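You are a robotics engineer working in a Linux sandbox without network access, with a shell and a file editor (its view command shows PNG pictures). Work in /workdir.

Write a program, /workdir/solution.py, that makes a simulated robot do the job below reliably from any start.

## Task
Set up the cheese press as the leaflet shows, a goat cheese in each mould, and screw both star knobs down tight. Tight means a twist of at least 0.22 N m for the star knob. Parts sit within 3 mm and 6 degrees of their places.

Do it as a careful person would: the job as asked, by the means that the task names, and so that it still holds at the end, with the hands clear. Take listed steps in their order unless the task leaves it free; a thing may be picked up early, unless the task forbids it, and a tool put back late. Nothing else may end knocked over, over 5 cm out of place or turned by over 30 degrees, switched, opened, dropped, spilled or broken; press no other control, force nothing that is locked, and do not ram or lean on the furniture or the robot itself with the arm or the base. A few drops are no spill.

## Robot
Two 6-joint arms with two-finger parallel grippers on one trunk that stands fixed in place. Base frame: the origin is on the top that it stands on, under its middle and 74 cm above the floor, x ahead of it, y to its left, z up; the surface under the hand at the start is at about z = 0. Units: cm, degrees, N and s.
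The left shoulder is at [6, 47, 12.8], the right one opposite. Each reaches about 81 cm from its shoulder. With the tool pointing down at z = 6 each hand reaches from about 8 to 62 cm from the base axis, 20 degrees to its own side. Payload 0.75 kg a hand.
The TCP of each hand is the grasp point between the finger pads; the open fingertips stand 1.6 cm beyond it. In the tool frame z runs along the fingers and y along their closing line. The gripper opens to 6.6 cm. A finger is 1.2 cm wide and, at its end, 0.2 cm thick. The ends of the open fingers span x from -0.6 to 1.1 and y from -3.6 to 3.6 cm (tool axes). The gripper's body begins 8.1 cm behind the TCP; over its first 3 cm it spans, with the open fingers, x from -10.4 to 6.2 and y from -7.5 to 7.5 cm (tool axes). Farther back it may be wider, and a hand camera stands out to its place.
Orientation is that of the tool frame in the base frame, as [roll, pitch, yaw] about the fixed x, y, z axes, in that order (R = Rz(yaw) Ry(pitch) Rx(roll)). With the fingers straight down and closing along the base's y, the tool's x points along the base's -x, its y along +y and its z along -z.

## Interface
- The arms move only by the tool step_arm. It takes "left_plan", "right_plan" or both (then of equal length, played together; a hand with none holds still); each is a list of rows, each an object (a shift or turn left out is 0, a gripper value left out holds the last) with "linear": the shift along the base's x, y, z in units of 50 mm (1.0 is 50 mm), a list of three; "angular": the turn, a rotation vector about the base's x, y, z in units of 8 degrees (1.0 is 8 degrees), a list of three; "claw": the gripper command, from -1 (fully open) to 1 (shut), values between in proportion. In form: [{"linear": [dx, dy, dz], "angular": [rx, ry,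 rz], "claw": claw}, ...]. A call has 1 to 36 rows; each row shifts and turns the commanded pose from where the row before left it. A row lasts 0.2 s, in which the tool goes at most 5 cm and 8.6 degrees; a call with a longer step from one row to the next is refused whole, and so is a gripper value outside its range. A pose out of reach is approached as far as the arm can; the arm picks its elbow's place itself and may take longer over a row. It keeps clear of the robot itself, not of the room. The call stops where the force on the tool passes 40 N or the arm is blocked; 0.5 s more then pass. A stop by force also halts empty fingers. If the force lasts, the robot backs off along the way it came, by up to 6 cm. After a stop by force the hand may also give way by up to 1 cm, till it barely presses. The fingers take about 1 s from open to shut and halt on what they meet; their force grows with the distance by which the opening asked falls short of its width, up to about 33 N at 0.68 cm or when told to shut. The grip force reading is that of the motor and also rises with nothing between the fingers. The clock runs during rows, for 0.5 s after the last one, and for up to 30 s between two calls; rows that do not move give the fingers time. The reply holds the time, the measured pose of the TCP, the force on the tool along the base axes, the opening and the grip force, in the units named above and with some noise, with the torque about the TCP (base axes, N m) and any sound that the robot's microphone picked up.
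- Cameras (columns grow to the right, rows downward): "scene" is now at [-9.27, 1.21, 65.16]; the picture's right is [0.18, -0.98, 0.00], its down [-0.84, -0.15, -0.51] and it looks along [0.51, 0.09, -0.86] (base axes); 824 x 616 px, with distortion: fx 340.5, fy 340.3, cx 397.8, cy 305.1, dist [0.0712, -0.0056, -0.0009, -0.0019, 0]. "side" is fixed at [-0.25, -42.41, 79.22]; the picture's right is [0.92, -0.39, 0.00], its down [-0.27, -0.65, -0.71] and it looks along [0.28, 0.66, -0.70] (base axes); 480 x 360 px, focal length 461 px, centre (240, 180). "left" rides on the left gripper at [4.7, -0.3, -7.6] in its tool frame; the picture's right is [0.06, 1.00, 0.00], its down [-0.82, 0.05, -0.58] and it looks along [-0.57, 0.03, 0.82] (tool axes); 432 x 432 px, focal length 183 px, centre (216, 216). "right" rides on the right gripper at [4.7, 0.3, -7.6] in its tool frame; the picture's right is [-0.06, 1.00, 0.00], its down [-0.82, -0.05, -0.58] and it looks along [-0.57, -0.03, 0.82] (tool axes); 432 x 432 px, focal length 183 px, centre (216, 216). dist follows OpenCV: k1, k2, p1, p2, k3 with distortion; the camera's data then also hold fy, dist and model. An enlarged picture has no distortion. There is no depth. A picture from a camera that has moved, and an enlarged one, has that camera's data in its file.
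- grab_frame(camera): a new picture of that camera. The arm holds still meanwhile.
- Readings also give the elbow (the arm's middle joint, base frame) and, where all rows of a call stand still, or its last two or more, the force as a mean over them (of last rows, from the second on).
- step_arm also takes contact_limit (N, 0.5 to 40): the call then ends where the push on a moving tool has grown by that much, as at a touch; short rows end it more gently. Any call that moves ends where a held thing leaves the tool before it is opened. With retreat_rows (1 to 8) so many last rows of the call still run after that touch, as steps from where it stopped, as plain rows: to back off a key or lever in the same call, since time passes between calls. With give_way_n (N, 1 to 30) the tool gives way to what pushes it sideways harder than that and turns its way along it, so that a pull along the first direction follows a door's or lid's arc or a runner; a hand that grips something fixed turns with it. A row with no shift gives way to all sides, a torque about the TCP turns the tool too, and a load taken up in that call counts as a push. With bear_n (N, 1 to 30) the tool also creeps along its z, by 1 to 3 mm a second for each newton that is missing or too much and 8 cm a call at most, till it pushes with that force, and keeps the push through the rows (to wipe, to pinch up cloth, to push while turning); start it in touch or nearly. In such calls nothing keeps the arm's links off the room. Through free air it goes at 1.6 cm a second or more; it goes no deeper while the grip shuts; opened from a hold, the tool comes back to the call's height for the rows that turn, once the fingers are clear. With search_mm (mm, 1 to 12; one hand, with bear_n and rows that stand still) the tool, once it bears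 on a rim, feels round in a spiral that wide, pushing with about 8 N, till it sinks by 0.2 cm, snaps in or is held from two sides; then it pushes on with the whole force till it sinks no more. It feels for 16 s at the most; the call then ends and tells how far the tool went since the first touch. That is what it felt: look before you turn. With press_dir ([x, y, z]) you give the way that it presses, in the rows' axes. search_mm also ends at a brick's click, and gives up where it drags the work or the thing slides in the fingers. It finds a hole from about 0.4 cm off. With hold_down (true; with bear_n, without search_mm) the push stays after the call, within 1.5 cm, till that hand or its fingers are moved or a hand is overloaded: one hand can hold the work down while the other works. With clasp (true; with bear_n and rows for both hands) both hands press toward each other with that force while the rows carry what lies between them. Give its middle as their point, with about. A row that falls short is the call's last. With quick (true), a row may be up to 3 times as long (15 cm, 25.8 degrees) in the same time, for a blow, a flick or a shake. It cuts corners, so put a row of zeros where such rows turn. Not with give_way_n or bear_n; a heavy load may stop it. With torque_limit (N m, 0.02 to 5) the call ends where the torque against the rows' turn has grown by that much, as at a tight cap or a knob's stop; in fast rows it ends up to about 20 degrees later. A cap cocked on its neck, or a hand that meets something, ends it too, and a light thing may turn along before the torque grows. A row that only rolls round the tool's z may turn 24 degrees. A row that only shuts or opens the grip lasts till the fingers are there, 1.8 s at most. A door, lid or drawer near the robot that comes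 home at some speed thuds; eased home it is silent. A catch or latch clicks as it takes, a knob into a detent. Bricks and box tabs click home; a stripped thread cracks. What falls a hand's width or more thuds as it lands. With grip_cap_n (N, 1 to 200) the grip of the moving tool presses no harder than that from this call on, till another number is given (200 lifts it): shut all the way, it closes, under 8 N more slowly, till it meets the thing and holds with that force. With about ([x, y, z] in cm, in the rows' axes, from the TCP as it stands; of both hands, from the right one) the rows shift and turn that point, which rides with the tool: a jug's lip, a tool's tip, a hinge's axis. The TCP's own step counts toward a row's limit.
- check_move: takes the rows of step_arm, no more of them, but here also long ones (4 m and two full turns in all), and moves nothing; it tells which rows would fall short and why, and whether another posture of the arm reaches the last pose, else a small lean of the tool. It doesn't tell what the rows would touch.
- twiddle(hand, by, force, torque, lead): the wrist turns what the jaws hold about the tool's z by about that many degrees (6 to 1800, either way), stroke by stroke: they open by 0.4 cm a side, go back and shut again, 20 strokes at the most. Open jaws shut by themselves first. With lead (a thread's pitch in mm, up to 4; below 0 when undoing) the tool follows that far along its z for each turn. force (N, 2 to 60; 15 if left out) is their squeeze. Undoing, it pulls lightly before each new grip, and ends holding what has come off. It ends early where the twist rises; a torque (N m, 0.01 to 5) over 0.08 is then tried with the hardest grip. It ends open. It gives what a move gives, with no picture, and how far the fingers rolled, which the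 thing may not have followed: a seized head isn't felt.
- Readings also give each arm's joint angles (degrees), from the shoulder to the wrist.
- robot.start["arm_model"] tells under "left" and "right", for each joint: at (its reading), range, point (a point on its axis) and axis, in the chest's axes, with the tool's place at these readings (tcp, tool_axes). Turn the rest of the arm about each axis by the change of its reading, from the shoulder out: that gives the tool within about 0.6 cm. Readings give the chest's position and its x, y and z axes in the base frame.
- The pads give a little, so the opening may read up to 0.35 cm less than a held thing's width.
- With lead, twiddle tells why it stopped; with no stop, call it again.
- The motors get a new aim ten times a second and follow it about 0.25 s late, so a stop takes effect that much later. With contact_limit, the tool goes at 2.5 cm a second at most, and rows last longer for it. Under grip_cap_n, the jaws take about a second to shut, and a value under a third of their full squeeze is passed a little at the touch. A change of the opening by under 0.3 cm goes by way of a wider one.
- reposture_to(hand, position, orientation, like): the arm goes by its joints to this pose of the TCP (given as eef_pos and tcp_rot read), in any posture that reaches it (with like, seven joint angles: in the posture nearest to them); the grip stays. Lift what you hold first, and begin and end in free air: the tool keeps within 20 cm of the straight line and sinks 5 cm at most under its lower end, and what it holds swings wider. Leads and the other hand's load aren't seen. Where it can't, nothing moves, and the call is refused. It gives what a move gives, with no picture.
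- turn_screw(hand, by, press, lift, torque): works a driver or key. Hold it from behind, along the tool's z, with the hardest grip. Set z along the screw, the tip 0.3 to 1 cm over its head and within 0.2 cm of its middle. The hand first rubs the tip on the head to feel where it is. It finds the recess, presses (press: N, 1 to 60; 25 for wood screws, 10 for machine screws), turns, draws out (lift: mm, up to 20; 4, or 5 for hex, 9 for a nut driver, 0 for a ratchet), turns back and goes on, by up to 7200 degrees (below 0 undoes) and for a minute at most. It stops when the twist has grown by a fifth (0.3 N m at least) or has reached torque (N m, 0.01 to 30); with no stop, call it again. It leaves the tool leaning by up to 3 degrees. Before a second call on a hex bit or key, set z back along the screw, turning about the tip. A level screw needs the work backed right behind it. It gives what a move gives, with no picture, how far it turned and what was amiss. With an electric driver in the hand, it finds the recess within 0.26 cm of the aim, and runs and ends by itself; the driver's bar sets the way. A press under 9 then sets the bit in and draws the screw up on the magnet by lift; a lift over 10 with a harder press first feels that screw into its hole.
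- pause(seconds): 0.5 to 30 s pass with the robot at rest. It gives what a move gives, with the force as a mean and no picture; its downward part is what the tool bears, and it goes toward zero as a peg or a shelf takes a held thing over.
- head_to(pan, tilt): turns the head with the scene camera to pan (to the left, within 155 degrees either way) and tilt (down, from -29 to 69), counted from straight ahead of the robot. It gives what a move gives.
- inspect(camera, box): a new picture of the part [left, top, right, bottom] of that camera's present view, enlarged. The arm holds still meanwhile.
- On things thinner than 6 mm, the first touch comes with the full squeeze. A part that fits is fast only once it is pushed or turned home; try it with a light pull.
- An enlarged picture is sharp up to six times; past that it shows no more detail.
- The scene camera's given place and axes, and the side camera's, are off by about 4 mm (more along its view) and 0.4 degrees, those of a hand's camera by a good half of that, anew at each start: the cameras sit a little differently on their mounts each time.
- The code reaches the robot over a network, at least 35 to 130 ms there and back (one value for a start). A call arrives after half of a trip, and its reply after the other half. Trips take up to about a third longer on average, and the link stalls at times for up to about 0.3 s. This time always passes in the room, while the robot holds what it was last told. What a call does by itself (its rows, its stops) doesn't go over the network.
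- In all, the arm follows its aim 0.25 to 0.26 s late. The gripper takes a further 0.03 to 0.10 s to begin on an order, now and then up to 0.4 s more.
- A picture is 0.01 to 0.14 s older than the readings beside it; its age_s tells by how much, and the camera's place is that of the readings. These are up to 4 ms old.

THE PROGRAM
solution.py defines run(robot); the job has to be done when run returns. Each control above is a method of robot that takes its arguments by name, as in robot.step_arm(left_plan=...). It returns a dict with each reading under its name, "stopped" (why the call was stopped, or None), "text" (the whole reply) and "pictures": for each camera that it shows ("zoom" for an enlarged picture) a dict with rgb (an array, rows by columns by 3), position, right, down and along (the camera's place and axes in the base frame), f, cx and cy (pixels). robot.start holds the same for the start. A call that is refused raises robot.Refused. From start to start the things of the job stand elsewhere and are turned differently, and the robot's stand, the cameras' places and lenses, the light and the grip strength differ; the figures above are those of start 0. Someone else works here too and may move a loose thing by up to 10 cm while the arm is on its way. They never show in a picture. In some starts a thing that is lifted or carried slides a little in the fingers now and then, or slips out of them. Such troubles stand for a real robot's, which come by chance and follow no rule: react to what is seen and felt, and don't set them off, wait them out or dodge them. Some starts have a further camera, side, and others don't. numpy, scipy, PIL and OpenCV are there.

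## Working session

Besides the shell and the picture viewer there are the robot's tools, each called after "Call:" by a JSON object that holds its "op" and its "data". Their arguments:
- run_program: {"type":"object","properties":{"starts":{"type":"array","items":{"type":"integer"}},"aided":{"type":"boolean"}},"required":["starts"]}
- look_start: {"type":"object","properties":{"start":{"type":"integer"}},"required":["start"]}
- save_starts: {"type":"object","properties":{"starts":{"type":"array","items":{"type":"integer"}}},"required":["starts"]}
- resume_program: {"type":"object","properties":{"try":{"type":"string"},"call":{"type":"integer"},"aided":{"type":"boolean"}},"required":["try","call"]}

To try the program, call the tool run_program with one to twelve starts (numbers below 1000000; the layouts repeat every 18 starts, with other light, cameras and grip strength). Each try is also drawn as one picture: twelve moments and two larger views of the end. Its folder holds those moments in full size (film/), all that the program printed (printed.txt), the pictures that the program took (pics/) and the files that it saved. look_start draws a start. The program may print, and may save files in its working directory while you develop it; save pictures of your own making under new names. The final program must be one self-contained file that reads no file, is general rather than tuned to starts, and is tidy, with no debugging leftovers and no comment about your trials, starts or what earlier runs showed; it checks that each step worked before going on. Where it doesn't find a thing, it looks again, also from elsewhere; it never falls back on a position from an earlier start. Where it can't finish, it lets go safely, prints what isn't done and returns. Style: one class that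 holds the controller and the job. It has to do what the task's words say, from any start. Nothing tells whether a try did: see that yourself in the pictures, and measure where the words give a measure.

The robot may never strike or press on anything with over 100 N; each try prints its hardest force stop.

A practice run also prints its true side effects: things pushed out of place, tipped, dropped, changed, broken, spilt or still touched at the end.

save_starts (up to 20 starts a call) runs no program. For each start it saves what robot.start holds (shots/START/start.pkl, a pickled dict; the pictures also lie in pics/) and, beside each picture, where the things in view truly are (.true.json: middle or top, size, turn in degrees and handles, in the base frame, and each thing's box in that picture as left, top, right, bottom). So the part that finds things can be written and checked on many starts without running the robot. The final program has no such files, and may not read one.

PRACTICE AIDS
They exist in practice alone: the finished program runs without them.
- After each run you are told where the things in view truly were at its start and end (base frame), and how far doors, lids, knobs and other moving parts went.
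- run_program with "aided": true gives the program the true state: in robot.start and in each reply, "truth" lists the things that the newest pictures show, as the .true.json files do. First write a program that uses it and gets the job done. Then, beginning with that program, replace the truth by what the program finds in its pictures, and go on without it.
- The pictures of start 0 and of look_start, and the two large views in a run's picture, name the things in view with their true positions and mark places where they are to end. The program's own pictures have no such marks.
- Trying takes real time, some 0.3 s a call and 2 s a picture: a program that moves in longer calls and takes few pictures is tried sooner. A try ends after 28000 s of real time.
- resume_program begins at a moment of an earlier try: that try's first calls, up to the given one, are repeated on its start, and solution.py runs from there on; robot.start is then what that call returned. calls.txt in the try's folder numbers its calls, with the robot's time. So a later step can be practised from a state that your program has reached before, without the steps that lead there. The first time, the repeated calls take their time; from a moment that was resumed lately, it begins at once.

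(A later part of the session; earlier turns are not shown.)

Call:
{"op": "run_program", "data": {"starts": [2], "aided": true}}

```text
start 2: the program ran to its end; ended at 2 s after 12 calls; force stops 0; side effects: none; picture: runs/002_start2/film.png
truly, at the start (base frame, cm): press base middle [17.2, 5.8, 9.4], turned -80.0 degrees; drain plate middle [33.3, -4.4, 1.5], turned -85.0 degrees; cheese mould middle [15.6, 30.3, 2.8], turned -112.0 degrees; goat cheese middle [26.9, 35.2, 3.1], turned -87.0 degrees; follower middle [20.3, 46.5, 2.0], turned -92.0 degrees; cheese mould middle [28.0, 26.6, 2.8], turned -90.0 degrees; goat cheese middle [34.9, 35.7, 3.1], turned -87.0 degrees; follower middle [30.2, 47.5, 2.0], turned -96.0 degrees; cheese mould middle [37.6, 26.1, 2.8], turned -86.0 degrees; goat cheese middle [42.9, 36.1, 3.1], turned -87.0 degrees; follower middle [37.4, 47.7, 2.0], turned -67.0 degrees; press bar middle [46.2, 5.4, 0.8], turned -89.0 degrees; spring collar middle [40.8, -9.3, 0.4], turned -109.0 degrees; spring collar middle [40.7, 3.2, 0.4], turned -69.0 degrees; spring middle [37.9, 14.8, 1.8], turned -103.0 degrees; spring collar middle [40.9, -3.5, 0.4], turned -90.0 degrees
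truly, at the end (base frame, cm): press base middle [17.2, 5.8, 9.4], turned -80.0 degrees; drain plate middle [33.3, -4.4, 1.5], turned -85.0 degrees; cheese mould middle [15.6, 30.3, 2.8], turned -112.0 degrees; goat cheese middle [26.9, 35.2, 3.1], turned -87.0 degrees; follower middle [20.3, 46.5, 2.0], turned -92.0 degrees; cheese mould middle [28.0, 26.6, 2.8], turned -90.0 degrees; goat cheese middle [34.9, 35.7, 3.1], turned -87.0 degrees; follower middle [30.2, 47.5, 2.0], turned -96.0 degrees; cheese mould middle [37.6, 26.1, 2.8], turned -86.0 degrees; goat cheese middle [42.9, 36.1, 3.1], turned -87.0 degrees; follower middle [37.4, 47.7, 2.0], turned -67.0 degrees; press bar middle [46.2, 5.4, 0.8], turned -89.0 degrees; spring collar middle [40.8, -9.3, 0.4], turned -109.0 degrees; spring collar middle [40.7, 3.2, 0.4], turned -69.0 degrees; spring middle [37.9, 14.8, 1.8], turned -103.0 degrees; spring collar middle [40.9, -3.5, 0.4], turned -90.0 degrees
x': -788.1, 'cy': 1404.6, 'age_s': 0.037, 'rgb': (613, 824, 3)}
{'position': array([-9.85,  2.99, 65.17]), 'right': array([ 0.4382, -0.8989,  0.    ]), 'down': array([-0.7707, -0.3757, -0.5147]), 'along': array([ 0.4627,  0.2255, -0.8574]), 'f': 2403.1, 'cx': 16.8, 'cy': 1127.6, 'age_s': 0.034, 'rgb': (613, 824, 3)}
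{'position': array([-9.85,  2.99, 65.17]), 'right': array([ 0.4382, -0.8989,  0.    ]), 'down': array([-0.7707, -0.3757, -0.5147]), 'along': array([ 0.4627,  0.2255, -0.8574]), 'f': 2198.1, 'cx': -592.6, 'cy': 914.8, 'age_s': 0.021, 'rgb': (613, 824, 3)}
{'position': array([-9.85,  2.99, 65.17]), 'right': array([ 0.4382, -0.8989,  0.    ]), 'down': array([-0.7707, -0.3757, -0.5147]), 'along': array([ 0.4627,  0.2255, -0.8574]), 'f': 2522.9, 'cx': -463.6, 'cy': 818.9, 'age_s': 0.041, 'rgb': (613, 824, 3)}
{'position': array([-9.85,  2.99, 65.17]), 'right': array([ 0.4382, -0.8989,  0.    ]), 'down': array([-0.7707, -0.3757, -0.5147]), 'along': array([ 0.4627,  0.2255, -0.8574]), 'f': 1998.0, 'cx': 374.9, 'cy': 128.4, 'age_s': 0.048, 'rgb': (613, 824, 3)}
{'position': array([-9.85,  2.99, 65.17]), 'right': array([ 0.4382, -0.8989,  0.    ]), 'down': array([-0.7707, -0.3757, -0.5147]), 'along': array([ 0.4627,  0.2255, -0.8574]), 'f': 2008.5, 'cx': -285.3, 'cy': -76.0, 'age_s': 0.045, 'rgb': (613, 824, 3)}
{'position': array([-9.85,  2.99, 65.17]), 'right': array([ 0.4382, -0.8989,  0.    ]), 'down': array([-0.7707, -0.3757, -0.5147]), 'along': array([ 0.4627,  0.2255, -0.8574]), 'f': 1852.4, 'cx': 706.0, 'cy': 589.6, 'age_s': 0.032, 'rgb': (613, 824, 3)}
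{'position': array([-9.85,  2.99, 65.17]), 'right': array([ 0.4382, -0.8989,  0.    ]), 'down': array([-0.7707, -0.3757, -0.5147]), 'along': array([ 0.4627,  0.2255, -0.8574]), 'f': 2183.9, 'cx': 65.4, 'cy': 585.5, 'age_s': 0.039, 'rgb': (613, 824, 3)}
{'position': array([-9.85,  2.99, 65.17]), 'right': array([ 0.4382, -0.8989,  0.    ]), 'down': array([-0.7707, -0.3757, -0.5147]), 'along': array([ 0.4627,  0.2255, -0.8574]), 'f': 2195.9, 'cx': -377.4, 'cy': 222.9, 'age_s': 0.049, 'rgb': (613, 824, 3)}
{'position': array([-9.85,  2.99, 65.17]), 'right': array([ 0.4382, -0.8989,  0.    ]), 'down': array([-0.7707, -0.3757, -0.5147]), 'along': array([ 0.4627,  0.2255, -0.8574]), 'f': 2657.6, 'cx': 769.3, 'cy': 307.1, 'age_s': 0.022, 'rgb': (613, 824, 3)}
6.81 times; it has an f, cx and cy of its own dict_keys(['stopped', 'text', '6.81 times; it has an f, cx and cy of its own', 'truth', 'pictures'])
```

```bash
cd /workdir; ls runs/002_start2 runs/002_start2/pics; head -c 5000 runs/002_start2/printed.txt; cat runs/002_start2/calls.txt; cd runs/002_start2/pics; python3 -c "
from PIL import Image
import glob
f=sorted(glob.glob('*zoom.png'));print(f)
for j in range(2):
    W=Image.new('RGB',(824*2,616*3))
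    for i in range(6):
        W.paste(Image.open(f[j*6+i]),((i%2)*824,(i//2)*616))
    W.save(f'/workdir/pics/m{j}.png')
"
```

```text
runs/002_start2:
calls.txt
film
film.png
pics
printed.txt
solution.py

runs/002_start2/pics:
000_left.json
000_left.png
000_right.json
000_right.png
000_scene.json
000_scene.png
000_side.json
000_side.png
001_zoom.json
001_zoom.png
002_zoom.json
002_zoom.png
003_zoom.json
003_zoom.png
004_zoom.json
004_zoom.png
005_zoom.json
005_zoom.png
006_zoom.json
006_zoom.png
007_zoom.json
007_zoom.png
008_zoom.json
008_zoom.png
009_zoom.json
009_zoom.png
010_zoom.json
010_zoom.png
011_zoom.json
011_zoom.png
012_zoom.json
012_zoom.png
[{'name': 'press base', 'centre': [17.2, 5.8, 9.4], 'size': [32.0, 11.0, 18.7], 'yaw': -80.0, 'tilt': 0, 'foot_top_z': [0.0, 18.7]}, {'name': 'drain plate', 'centre': [33.3, -4.4, 1.5], 'size': [22.0, 6.2, 3.0], 'yaw': -85.0, 'tilt': 0, 'foot_top_z': [0.0, 3.0]}, {'name': 'cheese mould', 'centre': [15.6, 30.3, 2.8], 'size': [5.2, 5.2, 5.6], 'yaw': -112.0, 'tilt': 0, 'foot_top_z': [0.0, 5.6]}, {'name': 'goat cheese', 'centre': [26.9, 35.2, 3.1], 'size': [4.3, 4.3, 3.8], 'yaw': -87.0, 'tilt': 0, 'foot_top_z': [1.2, 5.0]}, {'name': 'follower', 'centre': [20.3, 46.5, 2.0], 'size': [4.4, 4.4, 4.0], 'yaw': -92.0, 'tilt': 0, 'foot_top_z': [0.0, 4.0]}, {'name': 'cheese mould', 'centre': [28.0, 26.6, 2.8], 'size': [5.2, 5.2, 5.6], 'yaw': -90.0, 'tilt': 0, 'foot_top_z': [0.0, 5.6]}, {'name': 'goat cheese', 'centre': [34.9, 35.7, 3.1], 'size': [4.3, 4.3, 3.8], 'yaw': -87.0, 'tilt': 0, 'foot_top_z': [1.2, 5.0]}, {'name': 'follower', 'centre': [30.2, 47.5, 2.0], 'size': [4.4, 4.4, 4.0], 'yaw': -96.0, 'tilt': 0, 'foot_top_z': [0.0, 4.0]}, {'name': 'cheese mould', 'centre': [37.6, 26.1, 2.8], 'size': [5.2, 5.2, 5.6], 'yaw': -86.0, 'tilt':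 0, 'foot_top_z': [0.0, 5.6]}, {'name': 'goat cheese', 'centre': [42.9, 36.1, 3.1], 'size': [4.3, 4.3, 3.8], 'yaw': -87.0, 'tilt': 0, 'foot_top_z': [1.2, 5.0]}, {'name': 'follower', 'centre': [37.4, 47.7, 2.0], 'size': [4.4, 4.4, 4.0], 'yaw': -67.0, 'tilt': 0, 'foot_top_z': [0.0, 4.0]}, {'name': 'press bar', 'centre': [46.2, 5.4, 0.8], 'size': [31.0, 3.4, 1.6], 'yaw': -89.0, 'tilt': 0, 'foot_top_z': [0.0, 1.6]}, {'name': 'spring collar', 'centre': [40.8, -9.3, 0.4], 'size': [2.8, 2.8, 0.8], 'yaw': -109.0, 'tilt': 0, 'foot_top_z': [0.0, 0.8]}, {'name': 'spring collar', 'centre': [40.7, 3.2, 0.4], 'size': [2.8, 2.8, 0.8], 'yaw': -69.0, 'tilt': 0, 'foot_top_z': [0.0, 0.8]}, {'name': 'spring', 'centre': [37.9, 14.8, 1.8], 'size': [1.9, 1.9, 3.6], 'yaw': -103.0, 'tilt': 0, 'foot_top_z': [0.0, 3.6]}, {'name': 'spring collar', 'centre': [40.9, -3.5, 0.4], 'size': [2.8, 2.8, 0.8], 'yaw': -90.0, 'tilt': 0, 'foot_top_z': [0.0, 0.8]}]
['Refused', 'start']
{'position': array([-9.85,  2.99, 65.17]), 'right': array([ 0.4382, -0.8989,  0.    ]), 'down': array([-0.7707, -0.3757, -0.5147]), 'along': array([ 0.4627,  0.2255, -0.8574]), 'f': 1029.0, 'cx': 60.8, 'cy': 702.5, 'age_s': 0.033, 'rgb': (613, 824, 3)}
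{'position': array([-9.85,  2.99, 65.17]), 'right': array([ 0.4382, -0.8989,  0.    ]), 'down': array([-0.7707, -0.3757, -0.5147]), 'along': array([ 0.4627,  0.2256, -0.8574]), 'f': 2488.5, 'cx': -73.2, 'cy': 1522.9, 'age_s': 0.05, 'rgb': (613, 824, 3)}
{'position': array([-9.85,  2.99, 65.17]), 'right': array([ 0.4382, -0.8989,  0.    ]), 'down': array([-0.7707, -0.3757, -0.5147]), 'along': array([ 0.4627,  0.2256, -0.8574]), 'f': 2390.5, 'cx': -788.1, 'cy': 1404.6, 'age_s': 0.037, 'rgb': (613, 824, 3)}
{'position': array([-9.85,  2.99, 65.17]), 'right': array([ 0.4382, -0.8989,  0.    ]), 'down': array([-0.7707, -0.3757, -0.5147]), 'along': array([ 0.4627,  0.2255, -0.8574]), 'f': 2403.1, 'cx': 16.8, 'cy': 1127.6, 'age_s': 0.034, 'rgb': (613, 824, 3)}
{'position': array([-9.85,  2.99, 65.17]), 'right': array([ 0.4382, -0.8989,  0.    ]), 'down': array([-0.7707, -0.3757, -0.5147]), 'along': array([ 0.4627,  0.2255, -0.8574]), 'f': 2198.1, 'cx': -592.6, 'cy': 914.8, 'age_s': 0.021, 'rgb': (613, 824, 3)}
{'position': array([-9.85,  2.99, 65.17]), 'right': array([ 0.4382, -0.8989,  0.    ]), 'down': array([-0.7707, -0.3757, -0.5147]), 'along': array([ 0.4627,  0.2255, -0.8574]), 'f': 2522.9, 'cx': -463.6, 'cy': 818.9, 'age_s': 0.041, 'rgb': (613, 824, 3)}
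{'position': array([-9.85,  2.99, 65.17]), 'right': array([ 0.4382, -0.8989,  0.    ]), 'down': array([-0.7707, -0.3757, -0.5147]), 'along': array([ 0.4627,  0.2255, -0.8574]), 'f': 1998.0, 'cx': 374.9, 'cy': 128.4, 'age_s': 0.048, 'rgb': (613, 824, 3)}
{'position': array([-9.85,  2.99, 65.17]), 'right': array([ 0.4382, -0.8989,  0.    ]), 'down': array([-0.7707, -0.3757, -0.5147]), 'along': array([ 0.4627,  0.2255, -0.8574]), 'f': 2008.5, 'cx': -285.3, 'cy': -76.0, 'age_s': 0.045, 'rgb': (613, 824, 3)}
{'position': array([-9.85,  2.99, 65.17]), 'right': array([ 0.4382, -0.8989,  0.    ]), 'down': array([-0.7707, -0.3757, -0.5147]), 'along': array([ 0.4627,  0.2255, -0.8574]), 'f': 1852.4, 'cx': 706.0, 'cy': 589.6, 'age_s': 0.032, 'rgb': (613, 824, 3)}
{'position': array([-9.85,  2.99, 65.17]), 'right': array([ 0.4382, -0.8989,  0.    ]), 'down': array([-0.7707, -0.3757, -0.5147]), 'along': array([ 0.4627,  0.2255, -0.8574]), 'f': 2183.9, 'cx': 65.4, 'cy': 585.5, 'age_s': 0.039, 'rgb': (613, 824, 3)}
{'position': array([-9.85,  2.99, 65.17]), 'right': array([ 0.4382, -0.8989,  0.    ]), 'down': array([-0.7707, -0.3757, -0.5147]), 'along': array([ 0.4627,  0.2255, -0.8574]), 'f': 2195.9, 'cx': -377.4, 'cy': 222.9, 'age_s': 0.049, 'rgb': (613, 824, 3)}
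{'position': array([-9.85,  2.99, 65.17]), 'right': array([ 0.4382, -0.8989,  0.    ]), 'down': array(1 0.1 s inspect
2 0.3 s inspect
3 0.4 s inspect
4 0.5 s inspect
5 0.6 s inspect
6 0.8 s inspect
7 0.9 s inspect
8 1.0 s inspect
9 1.1 s inspect
10 1.3 s inspect
11 1.4 s inspect
12 1.5 s inspect
['001_zoom.png', '002_zoom.png', '003_zoom.png', '004_zoom.png', '005_zoom.png', '006_zoom.png', '007_zoom.png', '008_zoom.png', '009_zoom.png', '010_zoom.png', '011_zoom.png', '012_zoom.png']
```

View /workdir/pics/m0.png

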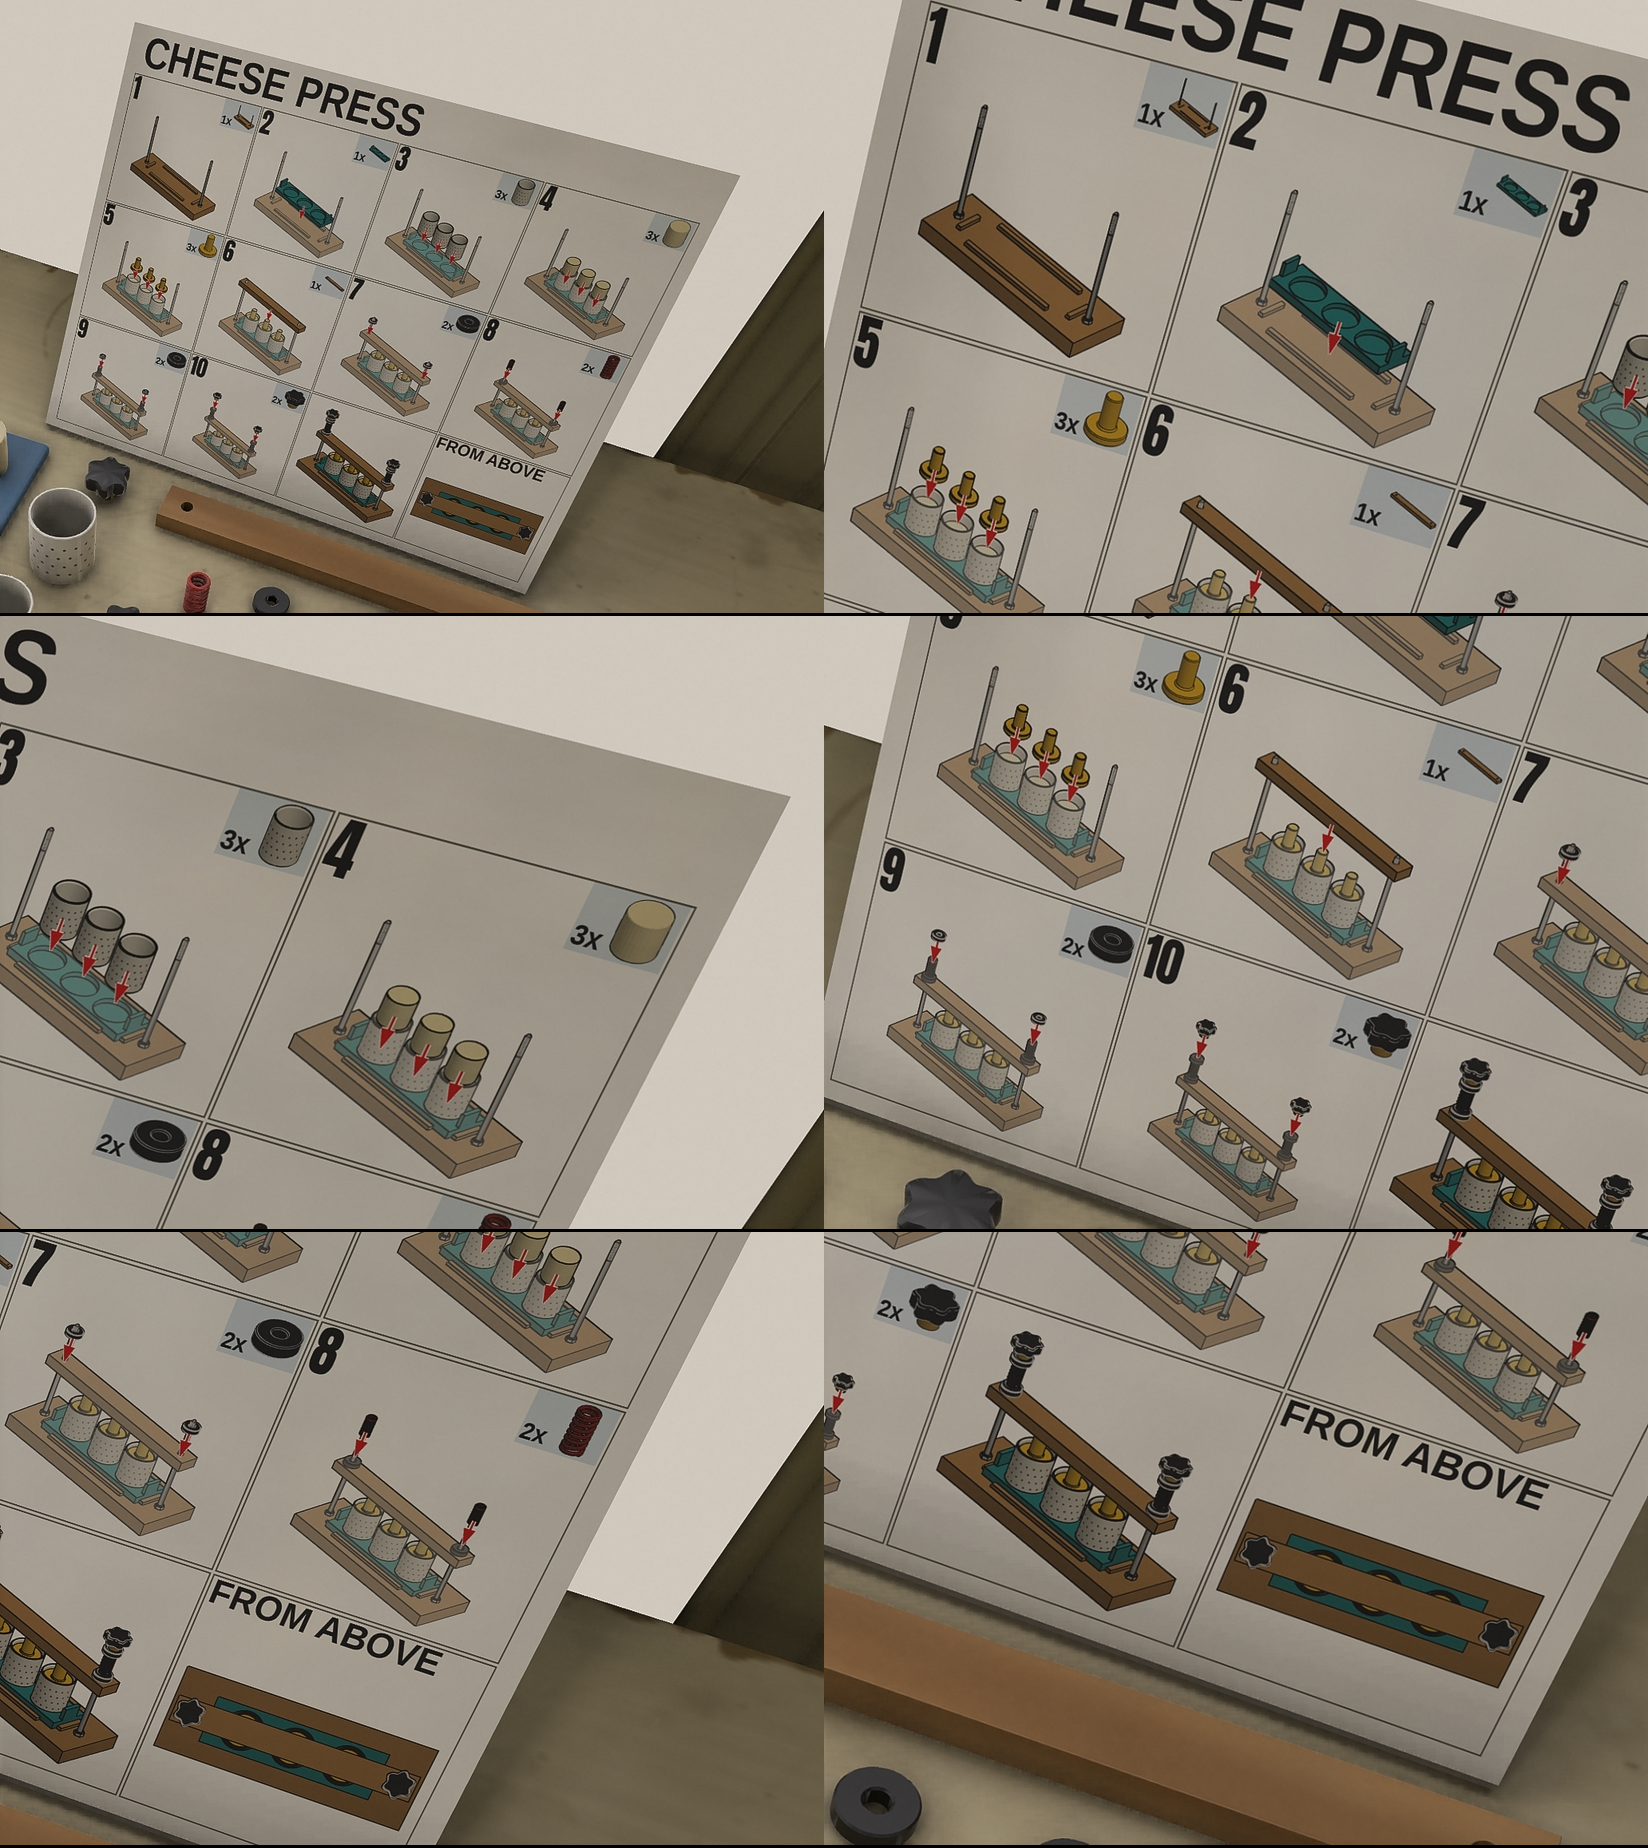

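View /workdir/pics/m1.png

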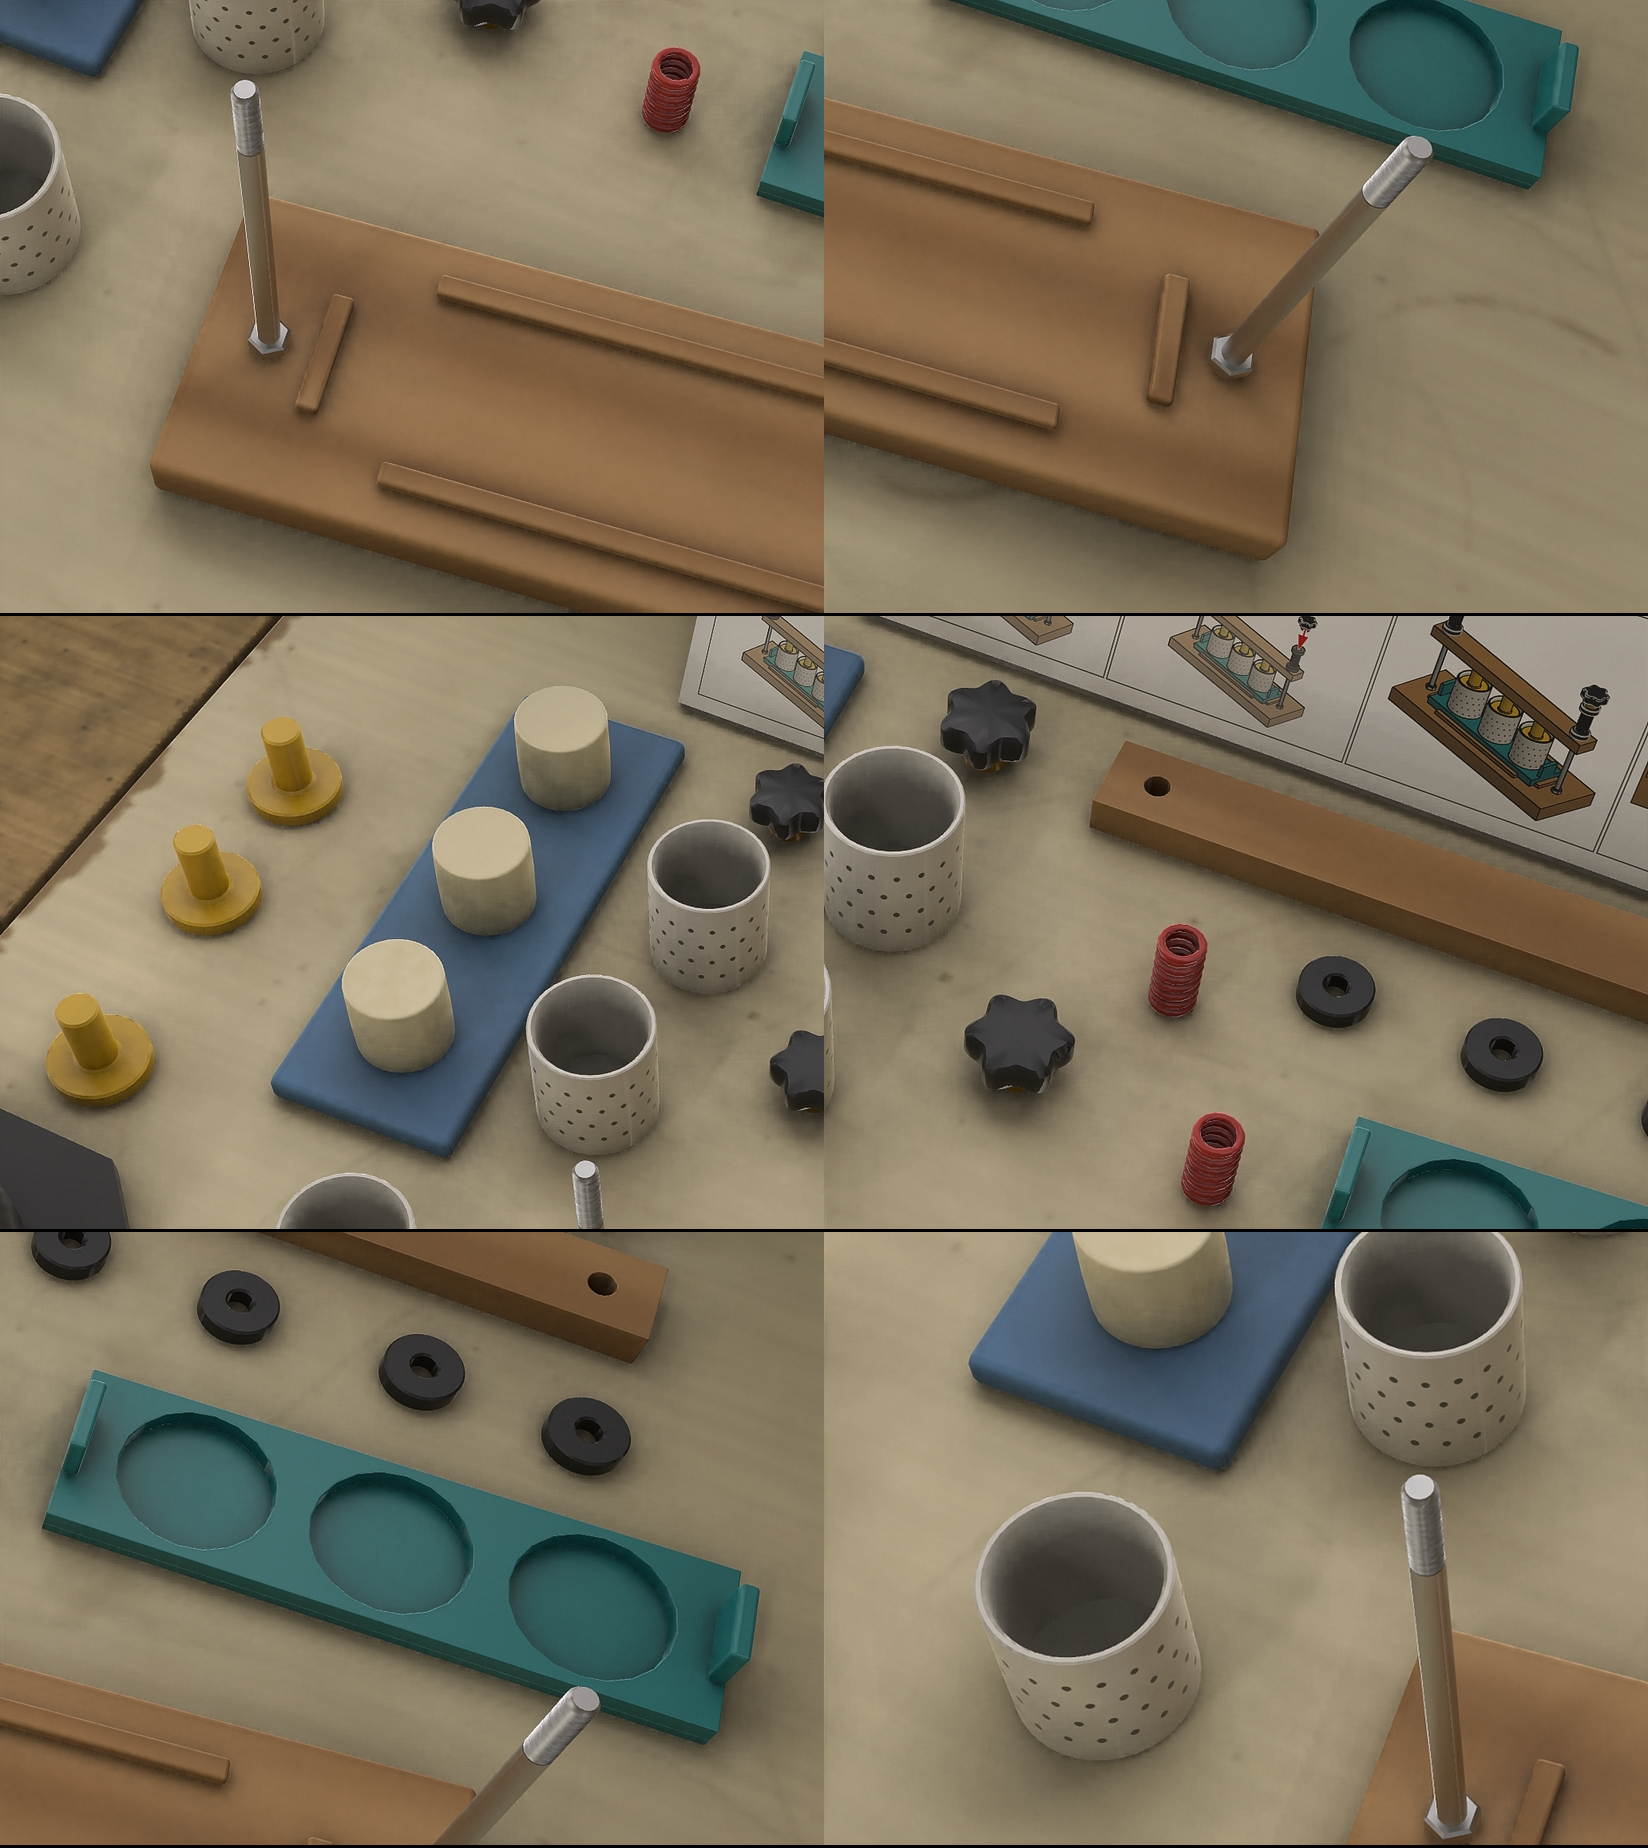

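```bash
cd /workdir; cat > solution.py <<'E'
import numpy as np, time, os
from scipy.spatial.transform import Rotation as Rot
def run(robot):
    print(os.getcwd(), os.listdir('.'), os.path.exists('/workdir/shots'))
    t=time.time()
    r=robot.step_arm(left_plan=[{'linear':[0,-0.8,0]}]*3)
    print(time.time()-t, r['text'], r.keys(), r['pictures'].keys())
    def show(tag,r):
        print(tag, r['clock'], r['left_eef_pos'], r['left_tcp_rot'], r['left_contact_force'], r['left_joint angles'], r['left_opening'], r['left_finger_force'], r['stopped'])
    for ax in range(3):
        for s in (1,1,1,1,1,1,-1,-1,-1,-1,-1,-1,-1,-1):
            l=[0,0,0]; l[ax]=s*0.02
            r=robot.step_arm(left_plan=[{'linear':l}])
            show(f'{ax} {s}',r)
    print(time.time()-t)
    r=robot.pause(seconds=2); show('pause',r)
    r=robot.step_arm(left_plan=[{'linear':[0,0,0]}]); show('zero',r)
    r=robot.step_arm(left_plan=[{'linear':[0,0,-0.8]}]*3); show('down',r)
    for c in (0,0.5,1):
        r=robot.step_arm(left_plan=[{'claw':c}]); show('claw',r)
    t=time.time()
    r=robot.grab_frame(camera='left'); print(time.time()-t, r['text'], r.keys())
    r=robot.inspect(camera='left',box=[108,108,324,324]); print(time.time()-t, r['text'])
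    r=robot.inspect(camera='left',box=[180,150,252,222]); print(time.time()-t, r['text'])
    r=robot.inspect(camera='left',box=[100,150,330,222]); print(time.time()-t, r['text'])
    r=robot.inspect(camera='left',box=[0,0,432,432]); print(time.time()-t, r['text'])
    r=robot.head_to(pan=15,tilt=55); print(time.time()-t, r['text'], r['pictures'].keys())
    r=robot.check_move(left_plan=[{'linear':[0,-10,0]},{'linear':[0,-5,0]}]); print(r)
E
```

```text
(no output)
```

Call:
{"op": "run_program", "data": {"starts": [2], "aided": true}}

```text
start 2: the program ran to its end; ended at 45 s after 56 calls; force stops 0; side effects: none; picture: runs/003_start2/film.png
truly, at the start (base frame, cm): press base middle [17.2, 5.8, 9.4], turned -80.0 degrees; drain plate middle [33.3, -4.4, 1.5], turned -85.0 degrees; cheese mould middle [15.6, 30.3, 2.8], turned -112.0 degrees; goat cheese middle [26.9, 35.2, 3.1], turned -87.0 degrees; follower middle [20.3, 46.5, 2.0], turned -92.0 degrees; cheese mould middle [28.0, 26.6, 2.8], turned -90.0 degrees; goat cheese middle [34.9, 35.7, 3.1], turned -87.0 degrees; follower middle [30.2, 47.5, 2.0], turned -96.0 degrees; cheese mould middle [37.6, 26.1, 2.8], turned -86.0 degrees; goat cheese middle [42.9, 36.1, 3.1], turned -87.0 degrees; follower middle [37.4, 47.7, 2.0], turned -67.0 degrees; press bar middle [46.2, 5.4, 0.8], turned -89.0 degrees; spring collar middle [40.8, -9.3, 0.4], turned -109.0 degrees; spring collar middle [40.7, 3.2, 0.4], turned -69.0 degrees; spring middle [37.9, 14.8, 1.8], turned -103.0 degrees; spring collar middle [40.9, -3.5, 0.4], turned -90.0 degrees
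truly, at the end (base frame, cm): press base middle [17.2, 5.8, 9.4], turned -80.0 degrees; drain plate middle [33.3, -4.4, 1.5], turned -85.0 degrees; cheese mould middle [15.6, 30.3, 2.8], turned -112.0 degrees; goat cheese middle [26.9, 35.2, 3.1], turned -87.0 degrees; follower middle [20.3, 46.5, 2.0], turned -92.0 degrees; cheese mould middle [28.0, 26.6, 2.8], turned -90.0 degrees; goat cheese middle [34.9, 35.7, 3.1], turned -87.0 degrees; follower middle [30.2, 47.5, 2.0], turned -96.0 degrees; cheese mould middle [37.6, 26.1, 2.8], turned -86.0 degrees; goat cheese middle [42.9, 36.1, 3.1], turned -87.0 degrees; follower middle [37.4, 47.7, 2.0], turned -67.0 degrees; press bar middle [46.2, 5.4, 0.8], turned -89.0 degrees; spring collar middle [40.8, -9.3, 0.4], turned -109.0 degrees; spring collar middle [40.7, 3.2, 0.4], turned -69.0 degrees; spring middle [37.9, 14.8, 1.8], turned -103.0 degrees; spring collar middle [40.9, -3.5, 0.4], turned -90.0 degrees
0.0, 0.0, 1.0]]
head pan, tilt: [15.0, 55.0] dict_keys([])
{'stopped': None, 'text': 'left hand would fall short: row 1, 2 (row 1: the arm is stretched; short by 21.6 cm and 0.0 degrees; no clear posture reaches the last pose from here)', 'left hand would fall short': 'row 1, 2 (row 1: the arm is stretched; short by 21.6 cm and 0.0 degrees; no clear posture reaches the last pose from here)', 'truth': [{'name': 'press base', 'centre': [17.2, 5.8, 9.4], 'size': [32.0, 11.0, 18.7], 'yaw': -80.0, 'tilt': 0, 'foot_top_z': [0.0, 18.7]}, {'name': 'drain plate', 'centre': [33.3, -4.4, 1.5], 'size': [22.0, 6.2, 3.0], 'yaw': -85.0, 'tilt': 0, 'foot_top_z': [0.0, 3.0]}, {'name': 'cheese mould', 'centre': [15.6, 30.3, 2.8], 'size': [5.2, 5.2, 5.6], 'yaw': -112.0, 'tilt': 0, 'foot_top_z': [0.0, 5.6]}, {'name': 'goat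 cheese', 'centre': [26.9, 35.2, 3.1], 'size': [4.3, 4.3, 3.8], 'yaw': -87.0, 'tilt': 0, 'foot_top_z': [1.2, 5.0]}, {'name': 'follower', 'centre': [20.3, 46.5, 2.0], 'size': [4.4, 4.4, 4.0], 'yaw': -92.0, 'tilt': 0, 'foot_top_z': [0.0, 4.0]}, {'name': 'cheese mould', 'centre': [28.0, 26.6, 2.8], 'size': [5.2, 5.2, 5.6], 'yaw': -90.0, 'tilt': 0, 'foot_top_z': [0.0, 5.6]}, {'name': 'goat cheese', 'centre': [34.9, 35.7, 3.1], 'size': [4.3, 4.3, 3.8], 'yaw': -87.0, 'tilt': 0, 'foot_top_z': [1.2, 5.0]}, {'name': 'follower', 'centre': [30.2, 47.5, 2.0], 'size': [4.4, 4.4, 4.0], 'yaw': -96.0, 'tilt': 0, 'foot_top_z': [0.0, 4.0]}, {'name': 'cheese mould', 'centre': [37.6, 26.1, 2.8], 'size': [5.2, 5.2, 5.6], 'yaw': -86.0, 'tilt': 0, 'foot_top_z': [0.0, 5.6]}, {'name': 'goat cheese', 'centre': [42.9, 36.1, 3.1], 'size': [4.3, 4.3, 3.8], 'yaw': -87.0, 'tilt': 0, 'foot_top_z': [1.2, 5.0]}, {'name': 'follower', 'centre': [37.4, 47.7, 2.0], 'size': [4.4, 4.4, 4.0], 'yaw': -67.0, 'tilt': 0, 'foot_top_z': [0.0, 4.0]}, {'name': 'press bar', 'centre': [46.2, 5.4, 0.8], 'size': [31.0, 3.4, 1.6], 'yaw': -89.0, 'tilt': 0, 'foot_top_z': [0.0, 1.6]}, {'name': 'spring collar', 'centre': [40.8, -9.3, 0.4], 'size': [2.8, 2.8, 0.8], 'yaw': -109.0, 'tilt': 0, 'foot_top_z': [0.0, 0.8]}, {'name': 'spring collar', 'centre': [40.7, 3.2, 0.4], 'size': [2.8, 2.8, 0.8], 'yaw': -69.0, 'tilt': 0, 'foot_top_z': [0.0, 0.8]}, {'name': 'spring', 'centre': [37.9, 14.8, 1.8], 'size': [1.9, 1.9, 3.6], 'yaw': -103.0, 'tilt': 0, 'foot_top_z': [0.0, 3.6]}, {'name': 'spring collar', 'centre': [40.9, -3.5, 0.4], 'size': [2.8, 2.8, 0.8], 'yaw': -90.0, 'tilt': 0, 'foot_top_z': [0.0, 0.8]}], 'pictures': {}}
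```

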